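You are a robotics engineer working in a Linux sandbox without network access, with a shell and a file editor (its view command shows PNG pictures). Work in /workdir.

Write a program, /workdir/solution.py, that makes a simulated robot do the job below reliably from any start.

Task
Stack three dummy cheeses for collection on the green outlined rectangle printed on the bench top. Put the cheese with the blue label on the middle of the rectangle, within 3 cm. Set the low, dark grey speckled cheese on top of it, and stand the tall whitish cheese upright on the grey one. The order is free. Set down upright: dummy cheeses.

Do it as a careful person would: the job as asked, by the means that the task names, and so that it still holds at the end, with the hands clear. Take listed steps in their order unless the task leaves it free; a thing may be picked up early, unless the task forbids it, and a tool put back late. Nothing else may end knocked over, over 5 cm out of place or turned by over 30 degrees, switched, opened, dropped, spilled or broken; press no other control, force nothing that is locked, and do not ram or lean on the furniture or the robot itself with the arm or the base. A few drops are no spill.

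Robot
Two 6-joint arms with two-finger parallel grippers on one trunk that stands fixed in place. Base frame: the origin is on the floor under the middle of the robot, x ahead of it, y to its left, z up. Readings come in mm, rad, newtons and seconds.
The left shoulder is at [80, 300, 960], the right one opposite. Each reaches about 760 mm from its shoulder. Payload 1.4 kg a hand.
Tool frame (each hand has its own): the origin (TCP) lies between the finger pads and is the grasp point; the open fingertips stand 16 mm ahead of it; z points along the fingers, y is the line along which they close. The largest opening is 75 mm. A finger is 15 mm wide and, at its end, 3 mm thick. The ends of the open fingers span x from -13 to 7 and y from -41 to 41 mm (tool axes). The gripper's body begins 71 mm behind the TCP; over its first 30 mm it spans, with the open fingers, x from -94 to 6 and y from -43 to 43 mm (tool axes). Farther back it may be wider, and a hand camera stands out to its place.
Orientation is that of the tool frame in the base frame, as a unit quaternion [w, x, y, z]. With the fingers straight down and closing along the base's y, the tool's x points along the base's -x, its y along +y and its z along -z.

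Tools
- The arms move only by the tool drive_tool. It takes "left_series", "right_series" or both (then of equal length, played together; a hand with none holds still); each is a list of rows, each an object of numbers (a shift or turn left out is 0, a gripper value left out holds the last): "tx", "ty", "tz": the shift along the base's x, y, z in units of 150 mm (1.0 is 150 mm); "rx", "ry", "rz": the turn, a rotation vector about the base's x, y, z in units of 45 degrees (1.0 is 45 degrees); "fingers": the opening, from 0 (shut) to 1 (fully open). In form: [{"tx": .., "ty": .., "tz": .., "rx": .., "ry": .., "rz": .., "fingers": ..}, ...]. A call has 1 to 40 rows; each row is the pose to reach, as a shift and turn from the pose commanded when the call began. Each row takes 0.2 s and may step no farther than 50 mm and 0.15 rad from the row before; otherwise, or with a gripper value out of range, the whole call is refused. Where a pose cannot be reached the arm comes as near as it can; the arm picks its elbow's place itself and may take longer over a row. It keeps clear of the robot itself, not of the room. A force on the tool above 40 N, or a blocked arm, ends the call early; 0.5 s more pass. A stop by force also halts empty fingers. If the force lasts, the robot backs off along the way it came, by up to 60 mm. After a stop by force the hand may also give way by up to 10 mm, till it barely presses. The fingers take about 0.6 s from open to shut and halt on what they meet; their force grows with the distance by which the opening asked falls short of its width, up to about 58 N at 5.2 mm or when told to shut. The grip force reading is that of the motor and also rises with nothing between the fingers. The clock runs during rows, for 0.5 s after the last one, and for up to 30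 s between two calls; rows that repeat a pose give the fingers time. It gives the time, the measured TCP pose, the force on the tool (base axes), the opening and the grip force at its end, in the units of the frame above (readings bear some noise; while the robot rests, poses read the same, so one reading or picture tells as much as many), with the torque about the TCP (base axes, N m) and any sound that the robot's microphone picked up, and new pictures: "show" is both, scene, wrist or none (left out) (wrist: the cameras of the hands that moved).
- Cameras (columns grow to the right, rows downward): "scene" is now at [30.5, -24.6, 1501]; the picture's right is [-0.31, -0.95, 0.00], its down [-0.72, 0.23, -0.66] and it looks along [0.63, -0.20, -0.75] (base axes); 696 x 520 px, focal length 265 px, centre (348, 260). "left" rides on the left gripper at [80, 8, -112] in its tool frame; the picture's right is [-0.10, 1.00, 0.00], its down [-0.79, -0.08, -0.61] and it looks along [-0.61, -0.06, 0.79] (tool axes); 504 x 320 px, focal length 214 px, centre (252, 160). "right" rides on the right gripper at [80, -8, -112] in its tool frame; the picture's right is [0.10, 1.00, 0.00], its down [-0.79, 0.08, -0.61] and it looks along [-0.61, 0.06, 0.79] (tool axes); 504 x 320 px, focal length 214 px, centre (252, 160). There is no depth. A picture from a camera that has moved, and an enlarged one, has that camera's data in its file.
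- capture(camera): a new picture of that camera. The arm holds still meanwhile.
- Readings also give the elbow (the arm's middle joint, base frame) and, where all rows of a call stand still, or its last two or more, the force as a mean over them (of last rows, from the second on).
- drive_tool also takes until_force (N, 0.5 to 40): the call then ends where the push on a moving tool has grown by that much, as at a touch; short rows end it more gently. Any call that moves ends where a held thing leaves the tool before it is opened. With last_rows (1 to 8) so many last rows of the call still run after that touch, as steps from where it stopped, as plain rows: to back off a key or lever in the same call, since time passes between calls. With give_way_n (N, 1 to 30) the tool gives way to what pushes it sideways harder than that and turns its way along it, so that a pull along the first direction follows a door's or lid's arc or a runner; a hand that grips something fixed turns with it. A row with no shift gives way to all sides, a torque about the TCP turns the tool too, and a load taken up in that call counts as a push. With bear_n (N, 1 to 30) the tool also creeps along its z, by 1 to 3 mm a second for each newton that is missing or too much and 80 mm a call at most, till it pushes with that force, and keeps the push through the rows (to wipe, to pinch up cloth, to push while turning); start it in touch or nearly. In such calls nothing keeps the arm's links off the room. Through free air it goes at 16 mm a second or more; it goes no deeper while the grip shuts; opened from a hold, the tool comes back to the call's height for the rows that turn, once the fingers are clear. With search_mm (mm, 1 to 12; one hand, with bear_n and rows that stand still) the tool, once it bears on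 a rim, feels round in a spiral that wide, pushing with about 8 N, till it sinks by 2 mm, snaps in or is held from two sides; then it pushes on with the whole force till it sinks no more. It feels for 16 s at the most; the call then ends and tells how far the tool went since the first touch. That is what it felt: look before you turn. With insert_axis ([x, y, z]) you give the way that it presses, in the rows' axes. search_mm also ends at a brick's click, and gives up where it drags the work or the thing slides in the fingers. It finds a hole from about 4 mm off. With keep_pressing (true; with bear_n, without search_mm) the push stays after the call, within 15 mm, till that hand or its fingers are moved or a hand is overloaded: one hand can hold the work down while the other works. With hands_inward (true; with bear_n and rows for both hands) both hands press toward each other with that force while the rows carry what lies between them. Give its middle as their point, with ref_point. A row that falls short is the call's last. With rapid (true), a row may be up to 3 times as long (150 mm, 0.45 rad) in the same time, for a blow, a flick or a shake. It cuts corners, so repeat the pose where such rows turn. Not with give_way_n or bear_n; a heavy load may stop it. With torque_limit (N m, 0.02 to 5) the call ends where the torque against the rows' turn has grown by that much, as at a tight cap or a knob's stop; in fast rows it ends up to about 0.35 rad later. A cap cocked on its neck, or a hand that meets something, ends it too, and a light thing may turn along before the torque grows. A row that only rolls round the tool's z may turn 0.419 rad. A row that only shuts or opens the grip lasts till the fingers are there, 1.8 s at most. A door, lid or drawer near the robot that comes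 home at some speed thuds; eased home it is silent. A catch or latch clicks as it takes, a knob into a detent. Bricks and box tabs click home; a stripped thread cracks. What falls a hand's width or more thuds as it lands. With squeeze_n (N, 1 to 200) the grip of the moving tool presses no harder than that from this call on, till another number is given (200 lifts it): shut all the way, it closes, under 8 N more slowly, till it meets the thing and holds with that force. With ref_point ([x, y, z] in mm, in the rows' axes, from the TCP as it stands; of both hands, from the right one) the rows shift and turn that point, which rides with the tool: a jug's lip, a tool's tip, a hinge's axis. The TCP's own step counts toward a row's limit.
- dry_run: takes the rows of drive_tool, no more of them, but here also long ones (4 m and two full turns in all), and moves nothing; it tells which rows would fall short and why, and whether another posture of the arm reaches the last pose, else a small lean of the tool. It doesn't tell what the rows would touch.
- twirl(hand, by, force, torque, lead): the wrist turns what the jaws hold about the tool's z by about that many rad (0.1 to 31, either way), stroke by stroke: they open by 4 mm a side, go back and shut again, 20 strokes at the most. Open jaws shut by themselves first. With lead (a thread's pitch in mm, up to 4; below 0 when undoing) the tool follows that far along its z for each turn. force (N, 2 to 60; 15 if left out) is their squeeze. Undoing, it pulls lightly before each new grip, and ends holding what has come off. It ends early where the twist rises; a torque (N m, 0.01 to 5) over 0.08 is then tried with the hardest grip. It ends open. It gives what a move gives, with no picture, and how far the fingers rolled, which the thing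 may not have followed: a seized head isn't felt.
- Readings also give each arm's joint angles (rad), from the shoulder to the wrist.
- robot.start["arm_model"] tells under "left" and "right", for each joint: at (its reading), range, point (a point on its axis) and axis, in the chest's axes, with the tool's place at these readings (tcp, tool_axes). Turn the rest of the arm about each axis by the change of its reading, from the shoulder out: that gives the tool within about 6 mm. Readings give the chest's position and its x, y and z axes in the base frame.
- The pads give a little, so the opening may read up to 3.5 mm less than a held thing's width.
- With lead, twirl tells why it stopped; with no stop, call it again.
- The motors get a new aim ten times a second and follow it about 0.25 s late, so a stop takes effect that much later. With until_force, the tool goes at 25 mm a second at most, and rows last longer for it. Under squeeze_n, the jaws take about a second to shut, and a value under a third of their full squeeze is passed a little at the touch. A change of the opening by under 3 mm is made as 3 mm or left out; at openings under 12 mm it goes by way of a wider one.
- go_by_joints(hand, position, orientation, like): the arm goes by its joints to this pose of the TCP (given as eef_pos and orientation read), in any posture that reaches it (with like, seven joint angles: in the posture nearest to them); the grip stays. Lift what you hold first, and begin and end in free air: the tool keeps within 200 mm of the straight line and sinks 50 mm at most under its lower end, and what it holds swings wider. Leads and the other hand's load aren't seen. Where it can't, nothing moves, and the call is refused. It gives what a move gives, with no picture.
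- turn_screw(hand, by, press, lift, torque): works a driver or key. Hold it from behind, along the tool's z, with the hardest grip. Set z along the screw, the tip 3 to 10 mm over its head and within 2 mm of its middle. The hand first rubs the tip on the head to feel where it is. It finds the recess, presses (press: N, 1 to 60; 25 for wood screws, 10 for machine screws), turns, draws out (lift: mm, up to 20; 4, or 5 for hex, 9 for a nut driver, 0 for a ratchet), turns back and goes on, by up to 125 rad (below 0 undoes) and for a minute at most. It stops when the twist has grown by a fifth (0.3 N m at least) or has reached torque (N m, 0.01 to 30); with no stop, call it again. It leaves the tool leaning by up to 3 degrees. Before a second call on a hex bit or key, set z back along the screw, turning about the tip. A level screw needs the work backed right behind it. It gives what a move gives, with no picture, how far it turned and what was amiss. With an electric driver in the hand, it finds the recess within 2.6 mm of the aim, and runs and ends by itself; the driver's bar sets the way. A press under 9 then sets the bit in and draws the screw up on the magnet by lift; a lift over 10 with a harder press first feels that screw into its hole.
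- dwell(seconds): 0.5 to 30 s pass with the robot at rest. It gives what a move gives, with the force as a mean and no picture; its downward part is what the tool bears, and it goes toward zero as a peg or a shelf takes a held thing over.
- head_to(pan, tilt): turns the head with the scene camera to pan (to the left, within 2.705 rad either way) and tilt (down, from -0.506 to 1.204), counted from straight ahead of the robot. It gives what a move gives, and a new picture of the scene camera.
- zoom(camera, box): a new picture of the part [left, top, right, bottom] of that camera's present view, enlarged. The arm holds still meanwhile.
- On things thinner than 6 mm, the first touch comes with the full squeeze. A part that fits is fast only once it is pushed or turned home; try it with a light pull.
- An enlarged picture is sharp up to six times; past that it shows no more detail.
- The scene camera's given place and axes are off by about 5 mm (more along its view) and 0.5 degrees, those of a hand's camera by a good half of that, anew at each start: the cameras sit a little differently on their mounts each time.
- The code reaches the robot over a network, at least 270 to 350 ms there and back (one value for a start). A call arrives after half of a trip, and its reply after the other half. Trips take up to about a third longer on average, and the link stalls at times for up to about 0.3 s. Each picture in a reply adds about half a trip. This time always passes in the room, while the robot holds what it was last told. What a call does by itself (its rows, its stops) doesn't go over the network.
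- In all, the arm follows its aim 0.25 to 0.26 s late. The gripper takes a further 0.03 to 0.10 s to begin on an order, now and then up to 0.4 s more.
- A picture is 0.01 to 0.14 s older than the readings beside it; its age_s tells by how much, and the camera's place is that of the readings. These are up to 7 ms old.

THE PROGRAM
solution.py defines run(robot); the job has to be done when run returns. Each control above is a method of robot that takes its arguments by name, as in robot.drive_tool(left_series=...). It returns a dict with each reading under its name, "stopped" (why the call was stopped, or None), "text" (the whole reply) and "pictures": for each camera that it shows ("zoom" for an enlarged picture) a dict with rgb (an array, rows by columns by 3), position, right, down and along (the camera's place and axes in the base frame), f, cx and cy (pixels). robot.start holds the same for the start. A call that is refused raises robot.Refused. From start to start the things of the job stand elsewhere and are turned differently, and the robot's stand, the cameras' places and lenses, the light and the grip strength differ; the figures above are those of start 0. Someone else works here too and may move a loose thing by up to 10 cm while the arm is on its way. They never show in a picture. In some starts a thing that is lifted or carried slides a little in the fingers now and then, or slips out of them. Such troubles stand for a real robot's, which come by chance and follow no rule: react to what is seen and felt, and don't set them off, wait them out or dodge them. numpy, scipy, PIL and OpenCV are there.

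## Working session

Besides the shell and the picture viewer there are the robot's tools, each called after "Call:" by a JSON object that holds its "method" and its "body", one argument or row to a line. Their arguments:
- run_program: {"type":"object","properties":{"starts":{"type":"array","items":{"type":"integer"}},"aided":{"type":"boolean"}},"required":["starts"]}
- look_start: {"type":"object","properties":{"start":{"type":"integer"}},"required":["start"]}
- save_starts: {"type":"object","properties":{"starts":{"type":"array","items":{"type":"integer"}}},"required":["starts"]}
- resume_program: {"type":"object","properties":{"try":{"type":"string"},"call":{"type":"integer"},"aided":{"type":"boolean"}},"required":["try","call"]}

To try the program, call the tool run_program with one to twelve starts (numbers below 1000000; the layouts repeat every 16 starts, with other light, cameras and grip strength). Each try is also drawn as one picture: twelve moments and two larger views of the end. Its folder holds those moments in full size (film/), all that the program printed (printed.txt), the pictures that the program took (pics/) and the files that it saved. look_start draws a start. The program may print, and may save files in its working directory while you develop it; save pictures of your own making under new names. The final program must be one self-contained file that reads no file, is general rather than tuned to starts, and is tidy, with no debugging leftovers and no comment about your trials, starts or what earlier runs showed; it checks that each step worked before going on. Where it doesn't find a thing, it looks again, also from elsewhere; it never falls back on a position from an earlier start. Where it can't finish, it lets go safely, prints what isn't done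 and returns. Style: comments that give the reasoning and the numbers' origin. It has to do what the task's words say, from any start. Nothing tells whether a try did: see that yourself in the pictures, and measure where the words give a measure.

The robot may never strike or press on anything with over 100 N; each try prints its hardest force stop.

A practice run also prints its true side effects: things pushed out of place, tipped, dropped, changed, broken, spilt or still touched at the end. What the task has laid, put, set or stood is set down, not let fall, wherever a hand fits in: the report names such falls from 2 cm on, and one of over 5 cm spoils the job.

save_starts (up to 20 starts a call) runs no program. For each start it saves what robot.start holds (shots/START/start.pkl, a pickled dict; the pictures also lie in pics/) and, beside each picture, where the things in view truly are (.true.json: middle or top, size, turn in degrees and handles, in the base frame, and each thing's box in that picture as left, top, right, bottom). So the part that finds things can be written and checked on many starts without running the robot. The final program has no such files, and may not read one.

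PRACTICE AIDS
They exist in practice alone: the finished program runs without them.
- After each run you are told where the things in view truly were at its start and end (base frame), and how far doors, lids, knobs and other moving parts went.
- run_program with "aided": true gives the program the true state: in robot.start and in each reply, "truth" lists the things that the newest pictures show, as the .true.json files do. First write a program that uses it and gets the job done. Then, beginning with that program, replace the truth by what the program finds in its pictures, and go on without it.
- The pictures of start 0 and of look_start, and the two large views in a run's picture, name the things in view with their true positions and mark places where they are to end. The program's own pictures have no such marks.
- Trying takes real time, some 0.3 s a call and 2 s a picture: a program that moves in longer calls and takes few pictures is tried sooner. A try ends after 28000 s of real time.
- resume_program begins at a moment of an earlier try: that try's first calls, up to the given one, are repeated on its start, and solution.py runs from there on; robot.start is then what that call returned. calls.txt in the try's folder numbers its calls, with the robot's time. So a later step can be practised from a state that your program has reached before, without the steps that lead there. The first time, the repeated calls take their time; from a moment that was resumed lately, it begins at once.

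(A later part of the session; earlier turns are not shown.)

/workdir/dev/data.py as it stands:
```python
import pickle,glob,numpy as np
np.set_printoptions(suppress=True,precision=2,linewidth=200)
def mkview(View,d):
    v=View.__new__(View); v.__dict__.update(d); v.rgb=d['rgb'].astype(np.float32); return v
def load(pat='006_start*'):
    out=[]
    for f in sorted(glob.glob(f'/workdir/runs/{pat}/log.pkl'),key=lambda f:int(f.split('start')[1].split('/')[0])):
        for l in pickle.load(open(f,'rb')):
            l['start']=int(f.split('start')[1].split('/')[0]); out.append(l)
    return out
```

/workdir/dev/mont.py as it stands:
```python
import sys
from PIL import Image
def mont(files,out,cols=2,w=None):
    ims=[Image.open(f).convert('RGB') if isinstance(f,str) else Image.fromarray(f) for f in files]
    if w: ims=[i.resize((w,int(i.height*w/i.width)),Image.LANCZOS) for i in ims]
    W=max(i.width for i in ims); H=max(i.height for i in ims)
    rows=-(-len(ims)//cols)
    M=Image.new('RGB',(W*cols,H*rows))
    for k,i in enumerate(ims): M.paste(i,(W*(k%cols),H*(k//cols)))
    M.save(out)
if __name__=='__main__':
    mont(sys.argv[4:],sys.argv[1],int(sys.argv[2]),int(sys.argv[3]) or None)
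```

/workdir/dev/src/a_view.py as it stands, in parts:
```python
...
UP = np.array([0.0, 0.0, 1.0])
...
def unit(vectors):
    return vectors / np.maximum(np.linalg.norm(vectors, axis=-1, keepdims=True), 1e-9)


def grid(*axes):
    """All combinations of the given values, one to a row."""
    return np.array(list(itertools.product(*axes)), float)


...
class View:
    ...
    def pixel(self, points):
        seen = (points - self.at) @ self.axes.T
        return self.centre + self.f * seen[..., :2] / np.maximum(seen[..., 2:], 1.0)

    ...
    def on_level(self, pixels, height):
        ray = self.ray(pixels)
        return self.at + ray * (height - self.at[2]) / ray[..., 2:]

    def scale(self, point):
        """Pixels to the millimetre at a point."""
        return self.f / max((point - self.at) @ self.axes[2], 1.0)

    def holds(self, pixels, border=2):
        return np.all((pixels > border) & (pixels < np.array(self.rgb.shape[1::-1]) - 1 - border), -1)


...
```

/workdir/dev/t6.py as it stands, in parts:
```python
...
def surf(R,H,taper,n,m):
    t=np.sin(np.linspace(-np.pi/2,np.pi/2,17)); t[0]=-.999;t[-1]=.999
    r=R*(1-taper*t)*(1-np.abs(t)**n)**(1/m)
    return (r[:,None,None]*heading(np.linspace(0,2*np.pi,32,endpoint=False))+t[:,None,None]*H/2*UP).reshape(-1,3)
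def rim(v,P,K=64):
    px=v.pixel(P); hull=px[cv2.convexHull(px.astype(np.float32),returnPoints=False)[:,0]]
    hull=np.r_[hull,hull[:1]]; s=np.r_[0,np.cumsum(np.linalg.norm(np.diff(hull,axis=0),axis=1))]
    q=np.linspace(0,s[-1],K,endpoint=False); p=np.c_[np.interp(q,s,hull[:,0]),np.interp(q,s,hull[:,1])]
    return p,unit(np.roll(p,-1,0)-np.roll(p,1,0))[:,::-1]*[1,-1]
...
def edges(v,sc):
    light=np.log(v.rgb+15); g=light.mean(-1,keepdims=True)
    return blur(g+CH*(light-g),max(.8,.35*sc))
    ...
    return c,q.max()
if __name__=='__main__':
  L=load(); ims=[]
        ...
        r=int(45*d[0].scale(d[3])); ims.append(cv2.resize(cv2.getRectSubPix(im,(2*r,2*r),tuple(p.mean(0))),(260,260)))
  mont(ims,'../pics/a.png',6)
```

View /workdir/pics/a.png

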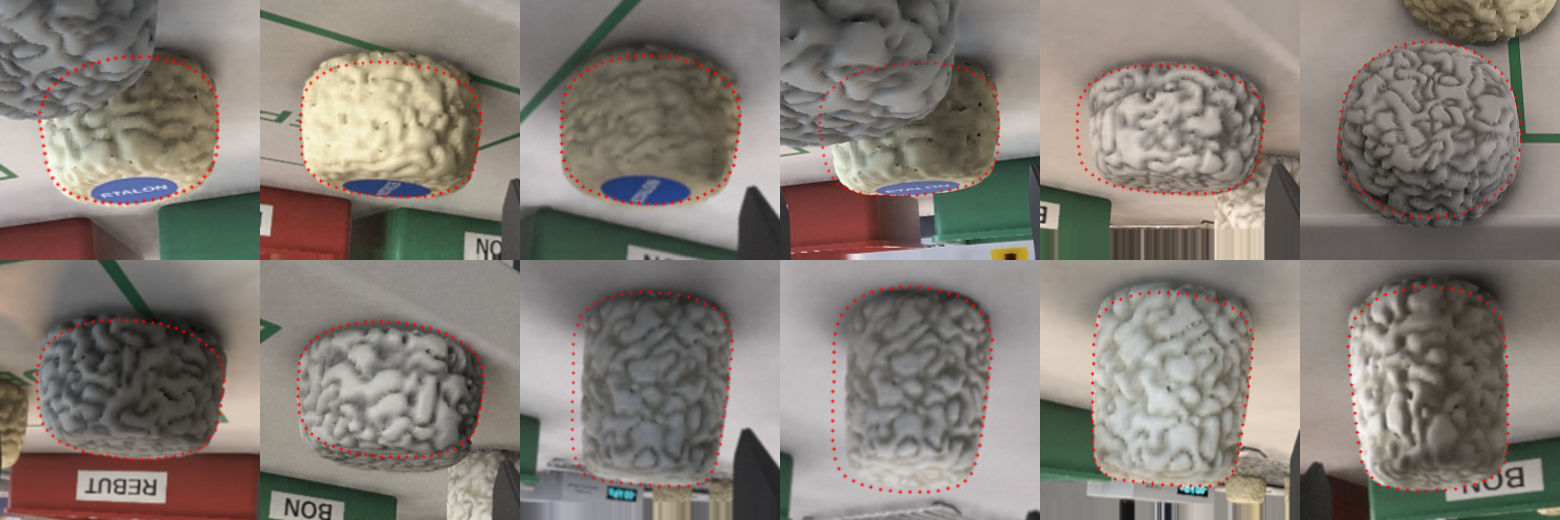

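```bash
cd /workdir/dev; cat > t7.py <<'E'
from t6 import *
import t6
ST=np.arange(-24,24.01,.4)
def profiles(v,g,p,n,sc):
    t=n[:,::-1]*[1,-1]
    def rm(q): return cv2.remap(g,q.astype(np.float32),None,cv2.INTER_LINEAR,borderMode=cv2.BORDER_REPLICATE)
    pr=np.mean([rm(p[:,None]+sc*(ST[:,None]*n[:,None]+k*t[:,None])) for k in (-.8,0,.8)],0)
    pr=np.sqrt((np.gradient(pr,.4,axis=1)**2).mean(-1))
    out=np.roll(ndimage.uniform_filter1d(pr,7,axis=1),-7,1)
    ins=np.roll(ndimage.uniform_filter1d(pr,13,axis=1),10,1)
    peak=pr/(ndimage.maximum_filter1d(pr,7,axis=1)+1e-6)
    return peak*np.maximum(pr-out,0)/(pr+out+.03)*np.minimum(ins/.015,1)
def trace(E,lim=5):
    keep=np.abs(ST)<=lim; s=ST[keep]; E=E[:,keep]-.006*s**2; K=len(E)
    pen=.15*(s[:,None]-s)**2; tot=np.zeros(len(s)); back=[]
    for row in np.r_[E,E]:
        c=tot-pen; back.append(c.argmax(1)); tot=c.max(1)+row
    i=tot.argmax(); path=[]
    for b in back[::-1]: path.append(i); i=b[i]
    path=np.roll(path[::-1][K//2:K//2+K],K//2)
    return s[path],np.maximum(E[np.arange(K),path],0)
def fit(v,g,P,c,others):
    sc=v.scale(c); ray=unit(c-v.at); a=unit(np.cross(ray,UP)); B=np.array([a,np.cross(ray,a),ray])
    def vis(p):
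        w=v.holds(p,4*sc)
        for O in others:
            if np.linalg.norm(O.mean(0)-v.at)<np.linalg.norm(c-v.at):
                h=cv2.convexHull(v.pixel(O).astype(np.float32)); w&=np.array([cv2.pointPolygonTest(h,tuple(q),True)<-2*sc for q in p])
        return w
    p,n=rim(v,c+P); E=ndimage.gaussian_filter1d(profiles(v,g,p,n,sc),3,axis=1)*vis(p)[:,None]
    S=grid(np.arange(-14,15),np.arange(-14,15),[0])@B
    off=((v.pixel(c+S)-v.pixel(c))@n.T)/sc
    q=np.max([E[np.arange(len(p)),np.rint((off+d-ST[0])/.4).astype(int)].mean(1) for d in (-1.5,0,1.5)],0); c=c+S[q.argmax()]
    for it in range(2):
        p,n=rim(v,c+P); o,w=trace(profiles(v,g,p,n,sc)*vis(p)[:,None]); pts=p+n*o[:,None]*sc
        h=(pts*n).sum(1)
        r=least_squares(lambda x:np.sqrt(w)*((v.pixel(c+x+P)@n.T).max(0)-h)/sc,np.zeros(3),loss='soft_l1',f_scale=.7); c=c+r.x
    return c,w[vis(p)].mean(),pts,n,w
if __name__=='__main__':
  L=load(); ims=[]; X=dict((('blue',[30,37,.05,5,4]),('grey',[31,35,.05,5,4]),('tall',[25.5,60,.06,8,5])))
  for k,x in X.items():
    D=[]
    for l in L:
        if (l['tag'] in('pre','near') and l['kind']==k) or (l['tag']=='group' and l['true'][k][2]<975 and np.linalg.norm(l['true']['grey']-l['true']['blue'])>50):
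            if l['tilt'][k]>3: continue
            v=mkview(View,l['view']); c=l['true'][k]; D.append([v,edges(v,v.scale(c)),c,None,[l['true'][q]+surf(*X[q]) for q in X if q!=k],l['tag']])
    for it in range(3):
        P=surf(*x)
        for d in D: d[3]=fit(d[0],d[1],P,d[2],d[4])
        ratio={t:np.array([np.linalg.norm(d[2]-d[0].at)/np.linalg.norm(d[3][0]-d[0].at) for d in D if d[5]==t]) for t in ('pre','near','group')}
        if it==2:
            print(k,np.round(x,3).tolist(),{t:(np.median(r).round(3),r.std().round(3)) for t,r in ratio.items()},np.percentile([d[3][1] for d in D],[0,10,50]),'rms',rms)
            e=np.array([d[0].on_level(d[0].pixel(d[3][0]),d[2][2])-d[2] for d in D if d[5]=='group']); print('  scene err',e.mean(0),e.std(0),np.abs(e).max(0))
            break
        def f(y):
            P=surf(*y); t=[]
            for d in D:
                c,q,pts,n,w=d[3]; v=d[0]; c=v.at+unit(c-v.at)*np.linalg.norm(d[2]-v.at); sc=v.scale(c)
                r=np.sqrt(w)*((v.pixel(c+P)@n.T).max(0)-(pts*n).sum(1))/sc; A=np.sqrt(w)[:,None]*n
                t.append(r-A@np.linalg.lstsq(A,r,rcond=None)[0])
            return np.concatenate(t)
        r=least_squares(f,x,loss='soft_l1',x_scale=[1,1,.03,1,1]); x=r.x; rms=r.fun.std().round(2)
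    for d in sorted(D,key=lambda d:d[3][1])[:2]+[d for d in D if d[5]=='near'][2:4]:
        im=d[0].rgb.astype(np.uint8).copy(); p=rim(d[0],d[3][0]+P)[0]
        for u in p: cv2.circle(im,tuple(np.rint(u).astype(int).tolist()),1,(255,0,0),-1)
        for u in d[3][2]: cv2.circle(im,tuple(np.rint(u).astype(int).tolist()),0,(0,255,255),-1)
        r=int(45*d[0].scale(d[3][0])); ims.append(cv2.resize(cv2.getRectSubPix(im,(2*r,2*r),tuple(p.mean(0))),(250,250)))
  mont(ims,'../pics/a.png',6)
E
time python3 t7.py | sed 's/np.float64//g'
```

```text
Traceback (most recent call last):
  File "/workdir/dev/t7.py", line 49, in <module>
    for d in D: d[3]=fit(d[0],d[1],P,d[2],d[4])
                     ~~~^^^^^^^^^^^^^^^^^^^^^^^
  File "/workdir/dev/t7.py", line 33, in fit
    q=np.max([E[np.arange(len(p)),np.rint((off+d-ST[0])/.4).astype(int)].mean(1) for d in (-1.5,0,1.5)],0); c=c+S[q.argmax()]
              ~^^^^^^^^^^^^^^^^^^^^^^^^^^^^^^^^^^^^^^^^^^^^^^^^^^^^^^^^^
IndexError: index 121 is out of bounds for axis 1 with size 121

real	0m1.790s
user	0m1.670s
sys	0m0.305s
```

View /workdir/pics/a.png

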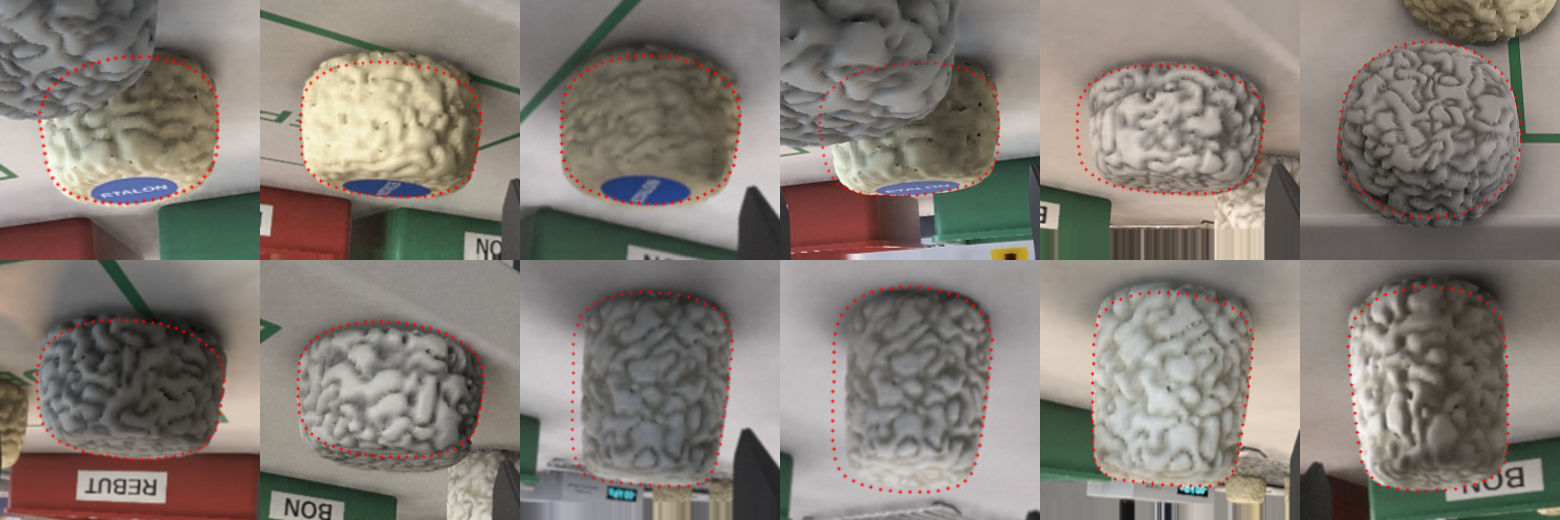

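```bash
cd /workdir/dev; sed -i 's/np.arange(-24,24.01,.4)/np.arange(-30,30.01,.4)/' t7.py; python3 t7.py | sed 's/np.float64//g'
```

```text
blue [30.226, 36.792, 0.048, 1.6, 23.926] {'pre': ((1.002), (0.01)), 'near': ((1.002), (0.009)), 'group': ((0.999), (0.006))} [0.54 0.58 0.63] rms 0.53
  scene err [-2.36  0.47  0.  ] [0.4  0.41 0.  ] [3.05 1.55 0.  ]
grey [31.056, 36.82, 0.058, 2.469, 14.141] {'pre': ((0.999), (0.013)), 'near': ((1.0), (0.015)), 'group': ((1.002), (0.005))} [0.53 0.55 0.62] rms 0.51
  scene err [-2.37  0.34  0.  ] [0.51 0.36 0.  ] [3.3  0.98 0.  ]
tall [25.82, 63.91, 0.058, 8.559, 4.066] {'pre': ((1.0), (0.006)), 'near': ((1.006), (0.014)), 'group': ((1.0), (0.005))} [0.5  0.55 0.62] rms 0.54
  scene err [-3.1   0.22  0.  ] [0.47 0.34 0.  ] [3.69 0.73 0.  ]
```

View /workdir/pics/a.png

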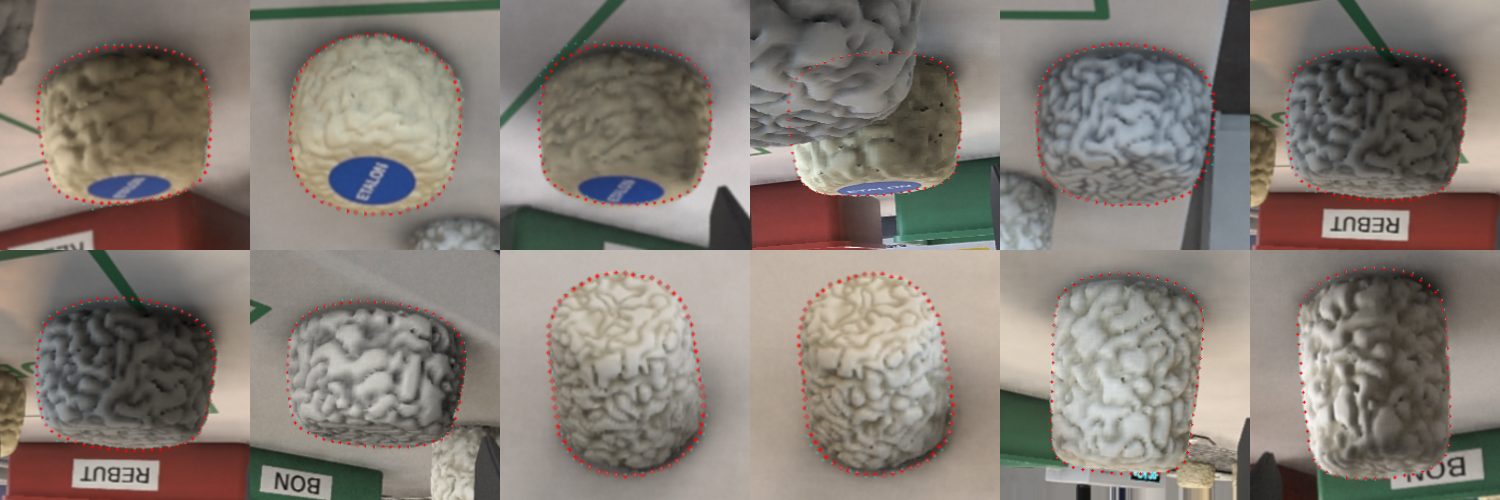

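```bash
cd /workdir/dev && ls -la . src ../runs && cat src/a_view.py
```

```text
.:
total 72
drwxr-xr-x 3 agent agent 4096 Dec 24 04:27 .
drwxr-xr-x 7 agent agent 4096 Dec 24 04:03 ..
-rw-r--r-- 1 agent agent 2083 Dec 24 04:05 base0.py
-rw-r--r-- 1 agent agent  495 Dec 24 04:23 data.py
-rw-r--r-- 1 agent agent 1787 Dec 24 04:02 kin.py
-rw-r--r-- 1 agent agent  562 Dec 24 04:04 mont.py
-rw-r--r-- 1 agent agent 2511 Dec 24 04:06 pnp.py
-rw-r--r-- 1 agent agent 2791 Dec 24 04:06 pnp2.py
-rw-r--r-- 1 agent agent  269 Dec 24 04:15 show.py
drwxr-xr-x 2 agent agent 4096 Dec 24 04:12 src
-rw-r--r-- 1 agent agent  956 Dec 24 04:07 t1.py
-rw-r--r-- 1 agent agent  673 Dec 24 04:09 t2.py
-rw-r--r-- 1 agent agent 1692 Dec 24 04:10 t3.py
-rw-r--r-- 1 agent agent  689 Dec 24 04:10 t4.py
-rw-r--r-- 1 agent agent 2215 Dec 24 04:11 t5.py
-rw-r--r-- 1 agent agent 4095 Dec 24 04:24 t6.py
-rw-r--r-- 1 agent agent 4172 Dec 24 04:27 t7.py

../runs:
total 88
drwxr-xr-x 22 agent agent 4096 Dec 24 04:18 .
drwxr-xr-x  7 agent agent 4096 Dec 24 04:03 ..
drwxr-xr-x  4 agent agent 4096 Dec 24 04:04 002_start0
drwxr-xr-x  4 agent agent 4096 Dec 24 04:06 003_start10
drwxr-xr-x  4 agent agent 4096 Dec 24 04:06 003_start4
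drwxr-xr-x  4 agent agent 4096 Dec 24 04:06 003_start5
drwxr-xr-x  4 agent agent 4096 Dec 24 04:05 003_start7
drwxr-xr-x  4 agent agent 4096 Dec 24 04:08 004_start4
drwxr-xr-x  4 agent agent 4096 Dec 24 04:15 005_start0
drwxr-xr-x  4 agent agent 4096 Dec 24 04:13 005_start7
drwxr-xr-x  4 agent agent 4096 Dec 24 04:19 006_start1
drwxr-xr-x  4 agent agent 4096 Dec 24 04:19 006_start10
drwxr-xr-x  4 agent agent 4096 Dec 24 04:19 006_start14
drwxr-xr-x  4 agent agent 4096 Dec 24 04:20 006_start15
drwxr-xr-x  4 agent agent 4096 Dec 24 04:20 006_start2
drwxr-xr-x  4 agent agent 4096 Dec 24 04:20 006_start3
drwxr-xr-x  4 agent agent 4096 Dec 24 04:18 006_start4
drwxr-xr-x  4 agent agent 4096 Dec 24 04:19 006_start5
drwxr-xr-x  4 agent agent 4096 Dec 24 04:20 006_start6
drwxr-xr-x  4 agent agent 4096 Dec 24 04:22 006_start7
drwxr-xr-x  4 agent agent 4096 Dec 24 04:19 006_start8
drwxr-xr-x  4 agent agent 4096 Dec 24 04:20 006_start9

src:
total 44
drwxr-xr-x 2 agent agent 4096 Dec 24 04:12 .
drwxr-xr-x 3 agent agent 4096 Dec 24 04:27 ..
-rw-r--r-- 1 agent agent 8105 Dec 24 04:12 a_view.py
-rw-r--r-- 1 agent agent 9078 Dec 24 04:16 c_hand.py
-rw-r--r-- 1 agent agent 5969 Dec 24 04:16 d_plan.py
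-rw-r--r-- 1 agent agent 5948 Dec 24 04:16 x_aided.py
import itertools

import cv2
import numpy as np
from scipy import ndimage
from scipy.optimize import least_squares
from scipy.spatial.transform import Rotation

UP = np.array([0.0, 0.0, 1.0])


# ---------------------------------------------------------------- pictures

def turn(vector):
    """The matrix (or matrices) of a rotation vector (or several)."""
    return Rotation.from_rotvec(vector).as_matrix()


def heading(angle):
    """The level unit vector at an angle from the base's x."""
    return np.stack([np.cos(angle), np.sin(angle), np.zeros_like(angle)], -1)


def unit(vectors):
    return vectors / np.maximum(np.linalg.norm(vectors, axis=-1, keepdims=True), 1e-9)


def grid(*axes):
    """All combinations of the given values, one to a row."""
    return np.array(list(itertools.product(*axes)), float)


def blur(image, sigma):
    return cv2.GaussianBlur(image, (0, 0), max(sigma, 0.3))


def disc(width):
    return cv2.getStructuringElement(cv2.MORPH_ELLIPSE, (max(3, int(width) | 1),) * 2)


def sample(image, pixels, outside=0.0):
    """A one-channel image's values at (column, row) places."""
    return ndimage.map_coordinates(image, [pixels[..., 1], pixels[..., 0]], order=1, cval=outside)


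class View:
    """A picture with its pinhole camera."""

    def __init__(self, picture):
        self.rgb = np.asarray(picture["rgb"], np.float32)
        self.at = np.array(picture["position"], float)
        self.axes = np.array([picture["right"], picture["down"], picture["along"]], float)
        self.f = picture["f"]
        # The camera's centre counts from the picture's edge, arrays from a pixel's middle.
        self.centre = np.array([picture["cx"], picture["cy"]]) - 0.5

    def correct(self, rotation, pivot, shift=0.0):
        """Turn the camera about a point, then shift it."""
        self.at = pivot + rotation @ (self.at - pivot) + shift
        self.axes = self.axes @ rotation.T
        return self

    def pixel(self, points):
        seen = (points - self.at) @ self.axes.T
        return self.centre + self.f * seen[..., :2] / np.maximum(seen[..., 2:], 1.0)

    def ray(self, pixels):
        flat = (np.asarray(pixels) - self.centre) / self.f
        return flat @ self.axes[:2] + self.axes[2]

    def on_level(self, pixels, height):
        ray = self.ray(pixels)
        return self.at + ray * (height - self.at[2]) / ray[..., 2:]

    def scale(self, point):
        """Pixels to the millimetre at a point."""
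        return self.f / max((point - self.at) @ self.axes[2], 1.0)

    def holds(self, pixels, border=2):
        return np.all((pixels > border) & (pixels < np.array(self.rgb.shape[1::-1]) - 1 - border), -1)


def zoom(robot, camera, whole, points):
    """An enlarged picture of the part of a camera's whole view that holds some points."""
    size = np.array(whole.rgb.shape[1::-1], float)
    pixels = np.clip(whole.pixel(points), 0, size)
    # Keep the picture's shape; past six times it shows no more.
    box = size * np.clip((np.ptp(pixels, axis=0) / size).max(), 1 / 6, 1)
    corner = np.clip((pixels.min(0) + pixels.max(0) - box) / 2, 0, size - box)
    return robot.zoom(camera=camera, box=np.rint(np.r_[corner, corner + box]).astype(int).tolist())["pictures"]["zoom"]


# ----------------------------------------------------------- the rectangle

# The printed outline measures 210 x 160 mm between the middles of its 4 mm lines.
# Being flat and of known size, it is also the gauge for the bench's height and the hands' errors.
MARK_HALF = np.array([105.0, 80.0])
MARK_LINE = 4.0


def outline_samples(count=24):
    """Points on the outline, clear of its corners, and the line's direction at each."""
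    corners = np.c_[MARK_HALF * [(1, 1), (-1, 1), (-1, -1), (1, -1)], np.zeros(4)]
    sides = np.roll(corners, -1, 0) - corners
    points = corners[:, None] + np.linspace(0.06, 0.94, count)[:, None] * sides[:, None]
    return points.reshape(-1, 3), np.repeat(unit(sides), count, 0)


OUTLINE, OUTLINE_WAY = outline_samples()


def green_ink(view, scale):
    """How much each pixel looks like a thin green line on a pale, plain ground (0 to 1)."""
    light = np.log(blur(view.rgb, 0.6) + 10)
    ground = cv2.morphologyEx(light, cv2.MORPH_CLOSE, disc(2 * MARK_LINE * scale + 5))
    red, green, _ = np.moveaxis(ground - light, -1, 0)
    # Green ink takes up to a third less of the green than of the red; grey lines take both alike.
    # The cameras smear colour more than brightness, so colour only gates the line.
    ink = red * np.clip(8 * blur(red - green, 1.5) / (blur(red, 1.5) + 0.02), 0, 1)
    pale = (ground.min(-1) > np.log(90)) & (np.ptp(ground, axis=-1) < 0.35)
    return np.tanh(3 * ink) * pale


def fit_outline(view, ink, rotation, middle):
    """Pull a guessed pose of the rectangle onto the ink: (share of it on ink, rotation, middle)."""
    width = max(MARK_LINE * view.scale(middle), 2.5)
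    share = 0.0
    for span in (3.0, 2.0, 1.4, 1.4):
        points = OUTLINE @ rotation.T
        pixels = view.pixel(middle + points)
        across = unit(view.pixel(middle + points + OUTLINE_WAY @ rotation.T) - pixels)[:, ::-1] * [1, -1]
        steps = np.linspace(-span * width, span * width, 41)
        profile = sample(ink, pixels[:, None] + steps[:, None] * across[:, None])
        found = (profile.max(1) > 0.2) & view.holds(pixels, width)
        if found.sum() < 20:
            return 0.0, rotation, middle
        weight = np.maximum(profile - 0.5 * profile.max(1, keepdims=True), 0)[found]
        lines = pixels[found] + across[found] * (weight @ steps / weight.sum(1))[:, None]

        def misses(change):
            moved = view.pixel(middle + change[3:] + points[found] @ turn(change[:3]).T)
            # The small pull toward no change only matters where whole sides are hidden.
            return np.r_[((moved - lines) * across[found]).sum(1), 10 * change[:3], 0.03 * change[3:]]

        fit = least_squares(misses, np.zeros(6), loss="cauchy", f_scale=0.1 * span * width,
                            x_scale=[0.01] * 3 + [1] * 3)
        rotation, middle = turn(fit.x[:3]) @ rotation, middle + fit.x[3:]
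        share = np.sum(np.abs(fit.fun[:-6]) < 0.25 * width) / len(OUTLINE)
    return share, rotation, middle


def search_outline(view):
    """Find the rectangle anywhere within the arms' reach in a head picture, as fit_outline gives it."""
    ink = green_ink(view, view.f / 800)
    cell = 4.0
    xs, ys = np.arange(100, 950, cell), np.arange(-750, 750, cell)
    guesses = []
    # Work benches are about this high; the fit then gets the height from the outline's size.
    for height in (870, 900, 930, 960, 990):
        places = np.stack([*np.meshgrid(xs, ys, indexing="ij"), np.full((len(xs), len(ys)), height)], -1)
        plan = blur(sample(ink, view.pixel(places)), 1.0)
        for yaw in np.radians(np.arange(0, 180, 4)):
            stencil = np.zeros((71, 71), np.float32)
            cells = np.rint((OUTLINE @ turn(yaw * UP).T)[:, :2] / cell).astype(int) + 35
            stencil[cells[:, 0], cells[:, 1]] = 1
            match = cv2.filter2D(plan, -1, stencil, borderType=cv2.BORDER_CONSTANT)
            guesses.append((match.max(), yaw, places.reshape(-1, 3)[match.argmax()]))
    guesses.sort(key=lambda guess: -guess[0])
    return max((fit_outline(view, ink, turn(yaw * UP), middle) for _, yaw, middle in guesses[:4]),
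               key=lambda fit: fit[0])


def sight_outline(view, rotation, middle, tcp):
    """Find the rectangle in a hand's picture, which may be off by some degrees about the TCP."""
    ink = green_ink(view, 1.5 * view.scale(middle))
    errors = grid(*[np.radians(np.arange(-9, 10, 1.5))] * 3, *[(-8, 0, 8)] * 3)
    turns = turn(errors[:, :3])
    middles = tcp + turns @ (middle - tcp) + errors[:, 3:]
    points = middles[:, None] + OUTLINE[::3] @ np.swapaxes(turns @ rotation, 1, 2)
    match = sample(blur(cv2.dilate(ink, disc(5)), 2.0), view.pixel(points)).sum(1)
    return max((fit_outline(view, ink, turns[i] @ rotation, middles[i]) for i in np.argsort(-match)[:40:4]),
               key=lambda fit: fit[0])
```

```bash
cd /workdir/dev && cat src/c_hand.py
```

```text
# ------------------------------------------------------------------- hands
# A pose is [x, y, z, azimuth, lean]: the fingers close along a level line and point toward the
# azimuth, leaning up from straight down. Straight down, the arms would not reach the cheeses.

def attitude(poses):
    """The tool's axes, as columns, at a pose (or several)."""
    return turn(poses[..., 3:4] * UP) @ turn((np.pi - poses[..., 4:5]) * [0, 1, 0])


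def shifted(poses, by):
    moved = np.array(poses, float)
    moved[..., :3] += by
    return moved


def backed_off(poses, distance):
    """A pose drawn back along the fingers."""
    return shifted(poses, -distance * attitude(poses)[..., 2])


# The edge of an open finger as its camera sees it, up the inside, over the tip and down the
# outside (tool axes; traced from hand pictures).
FINGER_EDGE = np.array([(-33.5, 38.5, -20), (-19.5, 37.8, -3), (-5.5, 37.5, 13), (6, 37.8, 16), (6.5, 39.7, 16),
                        (7.5, 42.5, -2), (7.5, 46.4, -17.6), (7.5, 53, -32), (7.5, 59.8, -49)])


def finger_offset(views):
    """How far the dark, open fingers seem from their true place, in views given in tool axes."""
    legs = np.diff(FINGER_EDGE, axis=0)
    points = (FINGER_EDGE[:-1] + np.linspace(0.1, 0.9, 4)[:, None, None] * legs).reshape(-1, 3)
    ways = np.tile(unit(legs), (4, 1))
    points, ways = np.r_[points, points * [1, -1, 1]], np.r_[ways, ways * [-1, 1, -1]]

    def contrast(view, offsets):
        out = 1.2 * unit(view.pixel(points + ways) - view.pixel(points))[:, ::-1] * [1, -1]
        light = np.log(blur(view.rgb.max(-1), 0.7) + 20)
        pixels = view.pixel(points + offsets[:, None])
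        return np.tanh(2 * (sample(light, pixels + out) - sample(light, pixels - out))).sum(1)

    best = np.zeros(3)
    for steps in (np.arange(-11, 12), np.arange(-1, 1.1, 0.25)):
        offsets = best + grid(steps, steps, steps)
        best = offsets[sum(contrast(view, offsets) for view in views).argmax()]
    return best


class Trouble(Exception):
    """A step did not work."""


class Hand:
    """One arm, driven in the frame in which the head camera sees the bench."""

    def __init__(self, robot, side):
        self.robot, self.side = robot, side
        self.foot = np.array([*robot.start["arm_model"][side]["point"][0][:2], 0.0])
        self.shoulder_z = robot.start["chest position"][2]
        self.reply = robot.start
        # What calibration finds: the true tool is the read one turned by twist (tool axes) and
        # moved by drift (base axes); the true camera is the given one moved by mount (tool axes).
        self.twist, self.drift, self.mount = np.eye(3), np.zeros(3), np.zeros(3)
        self.calibrated, self.finger_views = False, []
        # Rows count from the commanded pose, which the soft joints trail by some millimetres.
        self.aim = self.read()
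        self.trim = np.zeros(3)

    def read(self):
        w, x, y, z = self.reply[self.side + "_orientation"]
        return np.array(self.reply[self.side + "_eef_pos"], float), Rotation.from_quat([x, y, z, w]).as_matrix()

    def opening(self):
        return self.reply[self.side + "_opening"]

    def tcp(self):
        return self.read()[0] + self.drift

    def axes(self):
        return self.read()[1] @ self.twist

    def pose(self):
        _, across, along = self.axes().T
        azimuth = np.arctan2(-across[0], across[1])
        return np.r_[self.tcp(), azimuth, np.arctan2(along @ heading(azimuth), -along[2])]

    def bearing(self, point):
        return np.arctan2(point[1] - self.foot[1], point[0] - self.foot[0])

    def reach_left(self, poses):
        """Millimetres to spare at each pose, before the arm is straight or a wrist joint at its end.

        From robot.start["arm_model"]: the TCP lies at (43.2, 0, 166.5) from where the last two axes
        cross, that point 74 mm from the wrist's pitch axis, the shoulder 20 mm out from the foot;
        upper arm and forearm are 264 and 252.2 mm long, the forearm cranked by 0.24 rad.
        """
        tool = attitude(poses) @ self.twist.T
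        cross = poses[..., :3] - self.drift - tool @ [43.2, 0, 166.5] - self.foot - self.shoulder_z * UP
        out = unit(cross * [1, 1, 0])
        side = np.cross(UP, out)
        swing = (tool[..., 2] * side).sum(-1)
        link = unit(tool[..., 2] - swing[..., None] * side)
        hinge = np.cross(side, link)
        roll = np.arctan2((hinge * tool[..., 1]).sum(-1), (hinge * tool[..., 0]).sum(-1))
        wrist = cross - 74 * link - 20 * out
        stretch = np.linalg.norm(wrist, axis=-1)
        forearm = (np.arctan2((wrist * out).sum(-1), wrist[..., 2]) + 0.24
                   + np.arccos(np.clip((stretch ** 2 + 252.2 ** 2 - 264 ** 2) / (2 * 252.2 * stretch), -1, 1)))
        pitch = np.pi - np.arctan2((link * out).sum(-1), -link[..., 2]) - forearm
        joints = np.min([1.536 - np.abs(pitch), 1.2 - np.abs(np.arcsin(swing)), 2.059 - np.abs(roll)], 0)
        return np.minimum(516 - stretch, 150 * joints)

    def drive(self, rows, **options):
        self.reply = self.robot.drive_tool(**{self.side + "_series": rows}, **options)
        return self.reply["stopped"]

    def follow(self, path, step=40.0, **options):
        """Go through poses by straight legs, at most step mm a row. Tells why it stopped early, if so."""
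        path = np.atleast_2d(path)
        place, axes = self.aim
        aims = []
        for goal, goal_axes in zip(path[:, :3] - self.drift + self.trim, attitude(path) @ self.twist.T):
            rotation = Rotation.from_matrix(goal_axes @ axes.T).as_rotvec()
            count = int(max(np.linalg.norm(goal - place) / step, np.linalg.norm(rotation) / 0.13)) + 1
            aims += [(place + part * (goal - place), turn(part * rotation) @ axes)
                     for part in np.arange(1, count + 1) / count]
            place, axes = goal, goal_axes
        for first in range(0, len(aims), 40):
            chunk = aims[first:first + 40]
            rows = [np.r_[(place - self.aim[0]) / 150,
                          Rotation.from_matrix(axes @ self.aim[1].T).as_rotvec(degrees=True) / 45]
                    for place, axes in chunk]
            stopped = self.drive([dict(zip(("tx", "ty", "tz", "rx", "ry", "rz"), row.tolist())) for row in rows],
                                 **options)
            if stopped:
                self.aim, self.trim = self.read(), np.zeros(3)
                return stopped
            self.aim = chunk[-1]
        return None

    def move(self, path, step=40.0):
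        """Go through free air, and make sure of having got there."""
        stopped = self.follow(path, step)
        miss = np.linalg.norm(self.tcp() - np.atleast_2d(path)[-1, :3])
        if stopped or miss > 20:
            raise Trouble(f"the {self.side} hand ended {miss:.0f} mm from its goal ({stopped or 'no stop'})")

    def settle(self, pose, step=40.0):
        """Go to a pose and trim away what friction leaves: 1.2 mm along the jaws' line, else 2.5 mm."""
        self.move(pose, step)
        for _ in range(4):
            miss = pose[:3] - self.tcp()
            if np.all(np.abs(miss @ turn(pose[3] * UP)) < [2.5, 1.2, 2.5]):
                break
            self.trim = np.clip(self.trim + 0.8 * miss, -12, 12)
            self.move(pose, step)

    def fingers(self, opening, **options):
        self.drive([{"fingers": opening}], **options)

    def note_fingers(self):
        """Keep a picture of the open fingers; several, with different backgrounds, show their whole edge."""
        place, axes = self.read()
        picture = self.robot.capture(camera=self.side)["pictures"][self.side]
        self.finger_views.append(View(picture).correct(axes.T, place, -place))

    def look(self, points):
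        """An enlarged picture of some points by this hand's camera, with the camera put where it truly is."""
        place, axes = self.read()
        in_tool = (points - self.tcp()) @ self.axes() - self.mount
        view = View(zoom(self.robot, self.side, self.finger_views[-1], in_tool))
        view.at = view.at + axes @ self.mount
        return view.correct(axes @ self.twist @ axes.T, place, self.drift)

    def calibrate(self, mark_axes, mark):
        """With the rectangle in sight: fix the camera by the fingers, then the hand by the rectangle."""
        self.twist, self.drift = np.eye(3), np.zeros(3)
        self.note_fingers()
        self.mount = -finger_offset(self.finger_views)
        place, axes = self.read()
        close = self.look(mark + 1.3 * OUTLINE @ mark_axes.T)
        share, seen_axes, seen = sight_outline(close, mark_axes, mark, place)
        error = mark_axes @ seen_axes.T
        drift = mark + error @ (place - seen) - place
        # Three sides at least, and errors within twice what the arms are said to have.
        if share > 0.62 and np.linalg.norm(drift) < 35 and Rotation.from_matrix(error).magnitude() < np.radians(12):
            self.twist, self.drift, self.calibrated = axes.T @ error @ axes, drift, True
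        return self.calibrated
```

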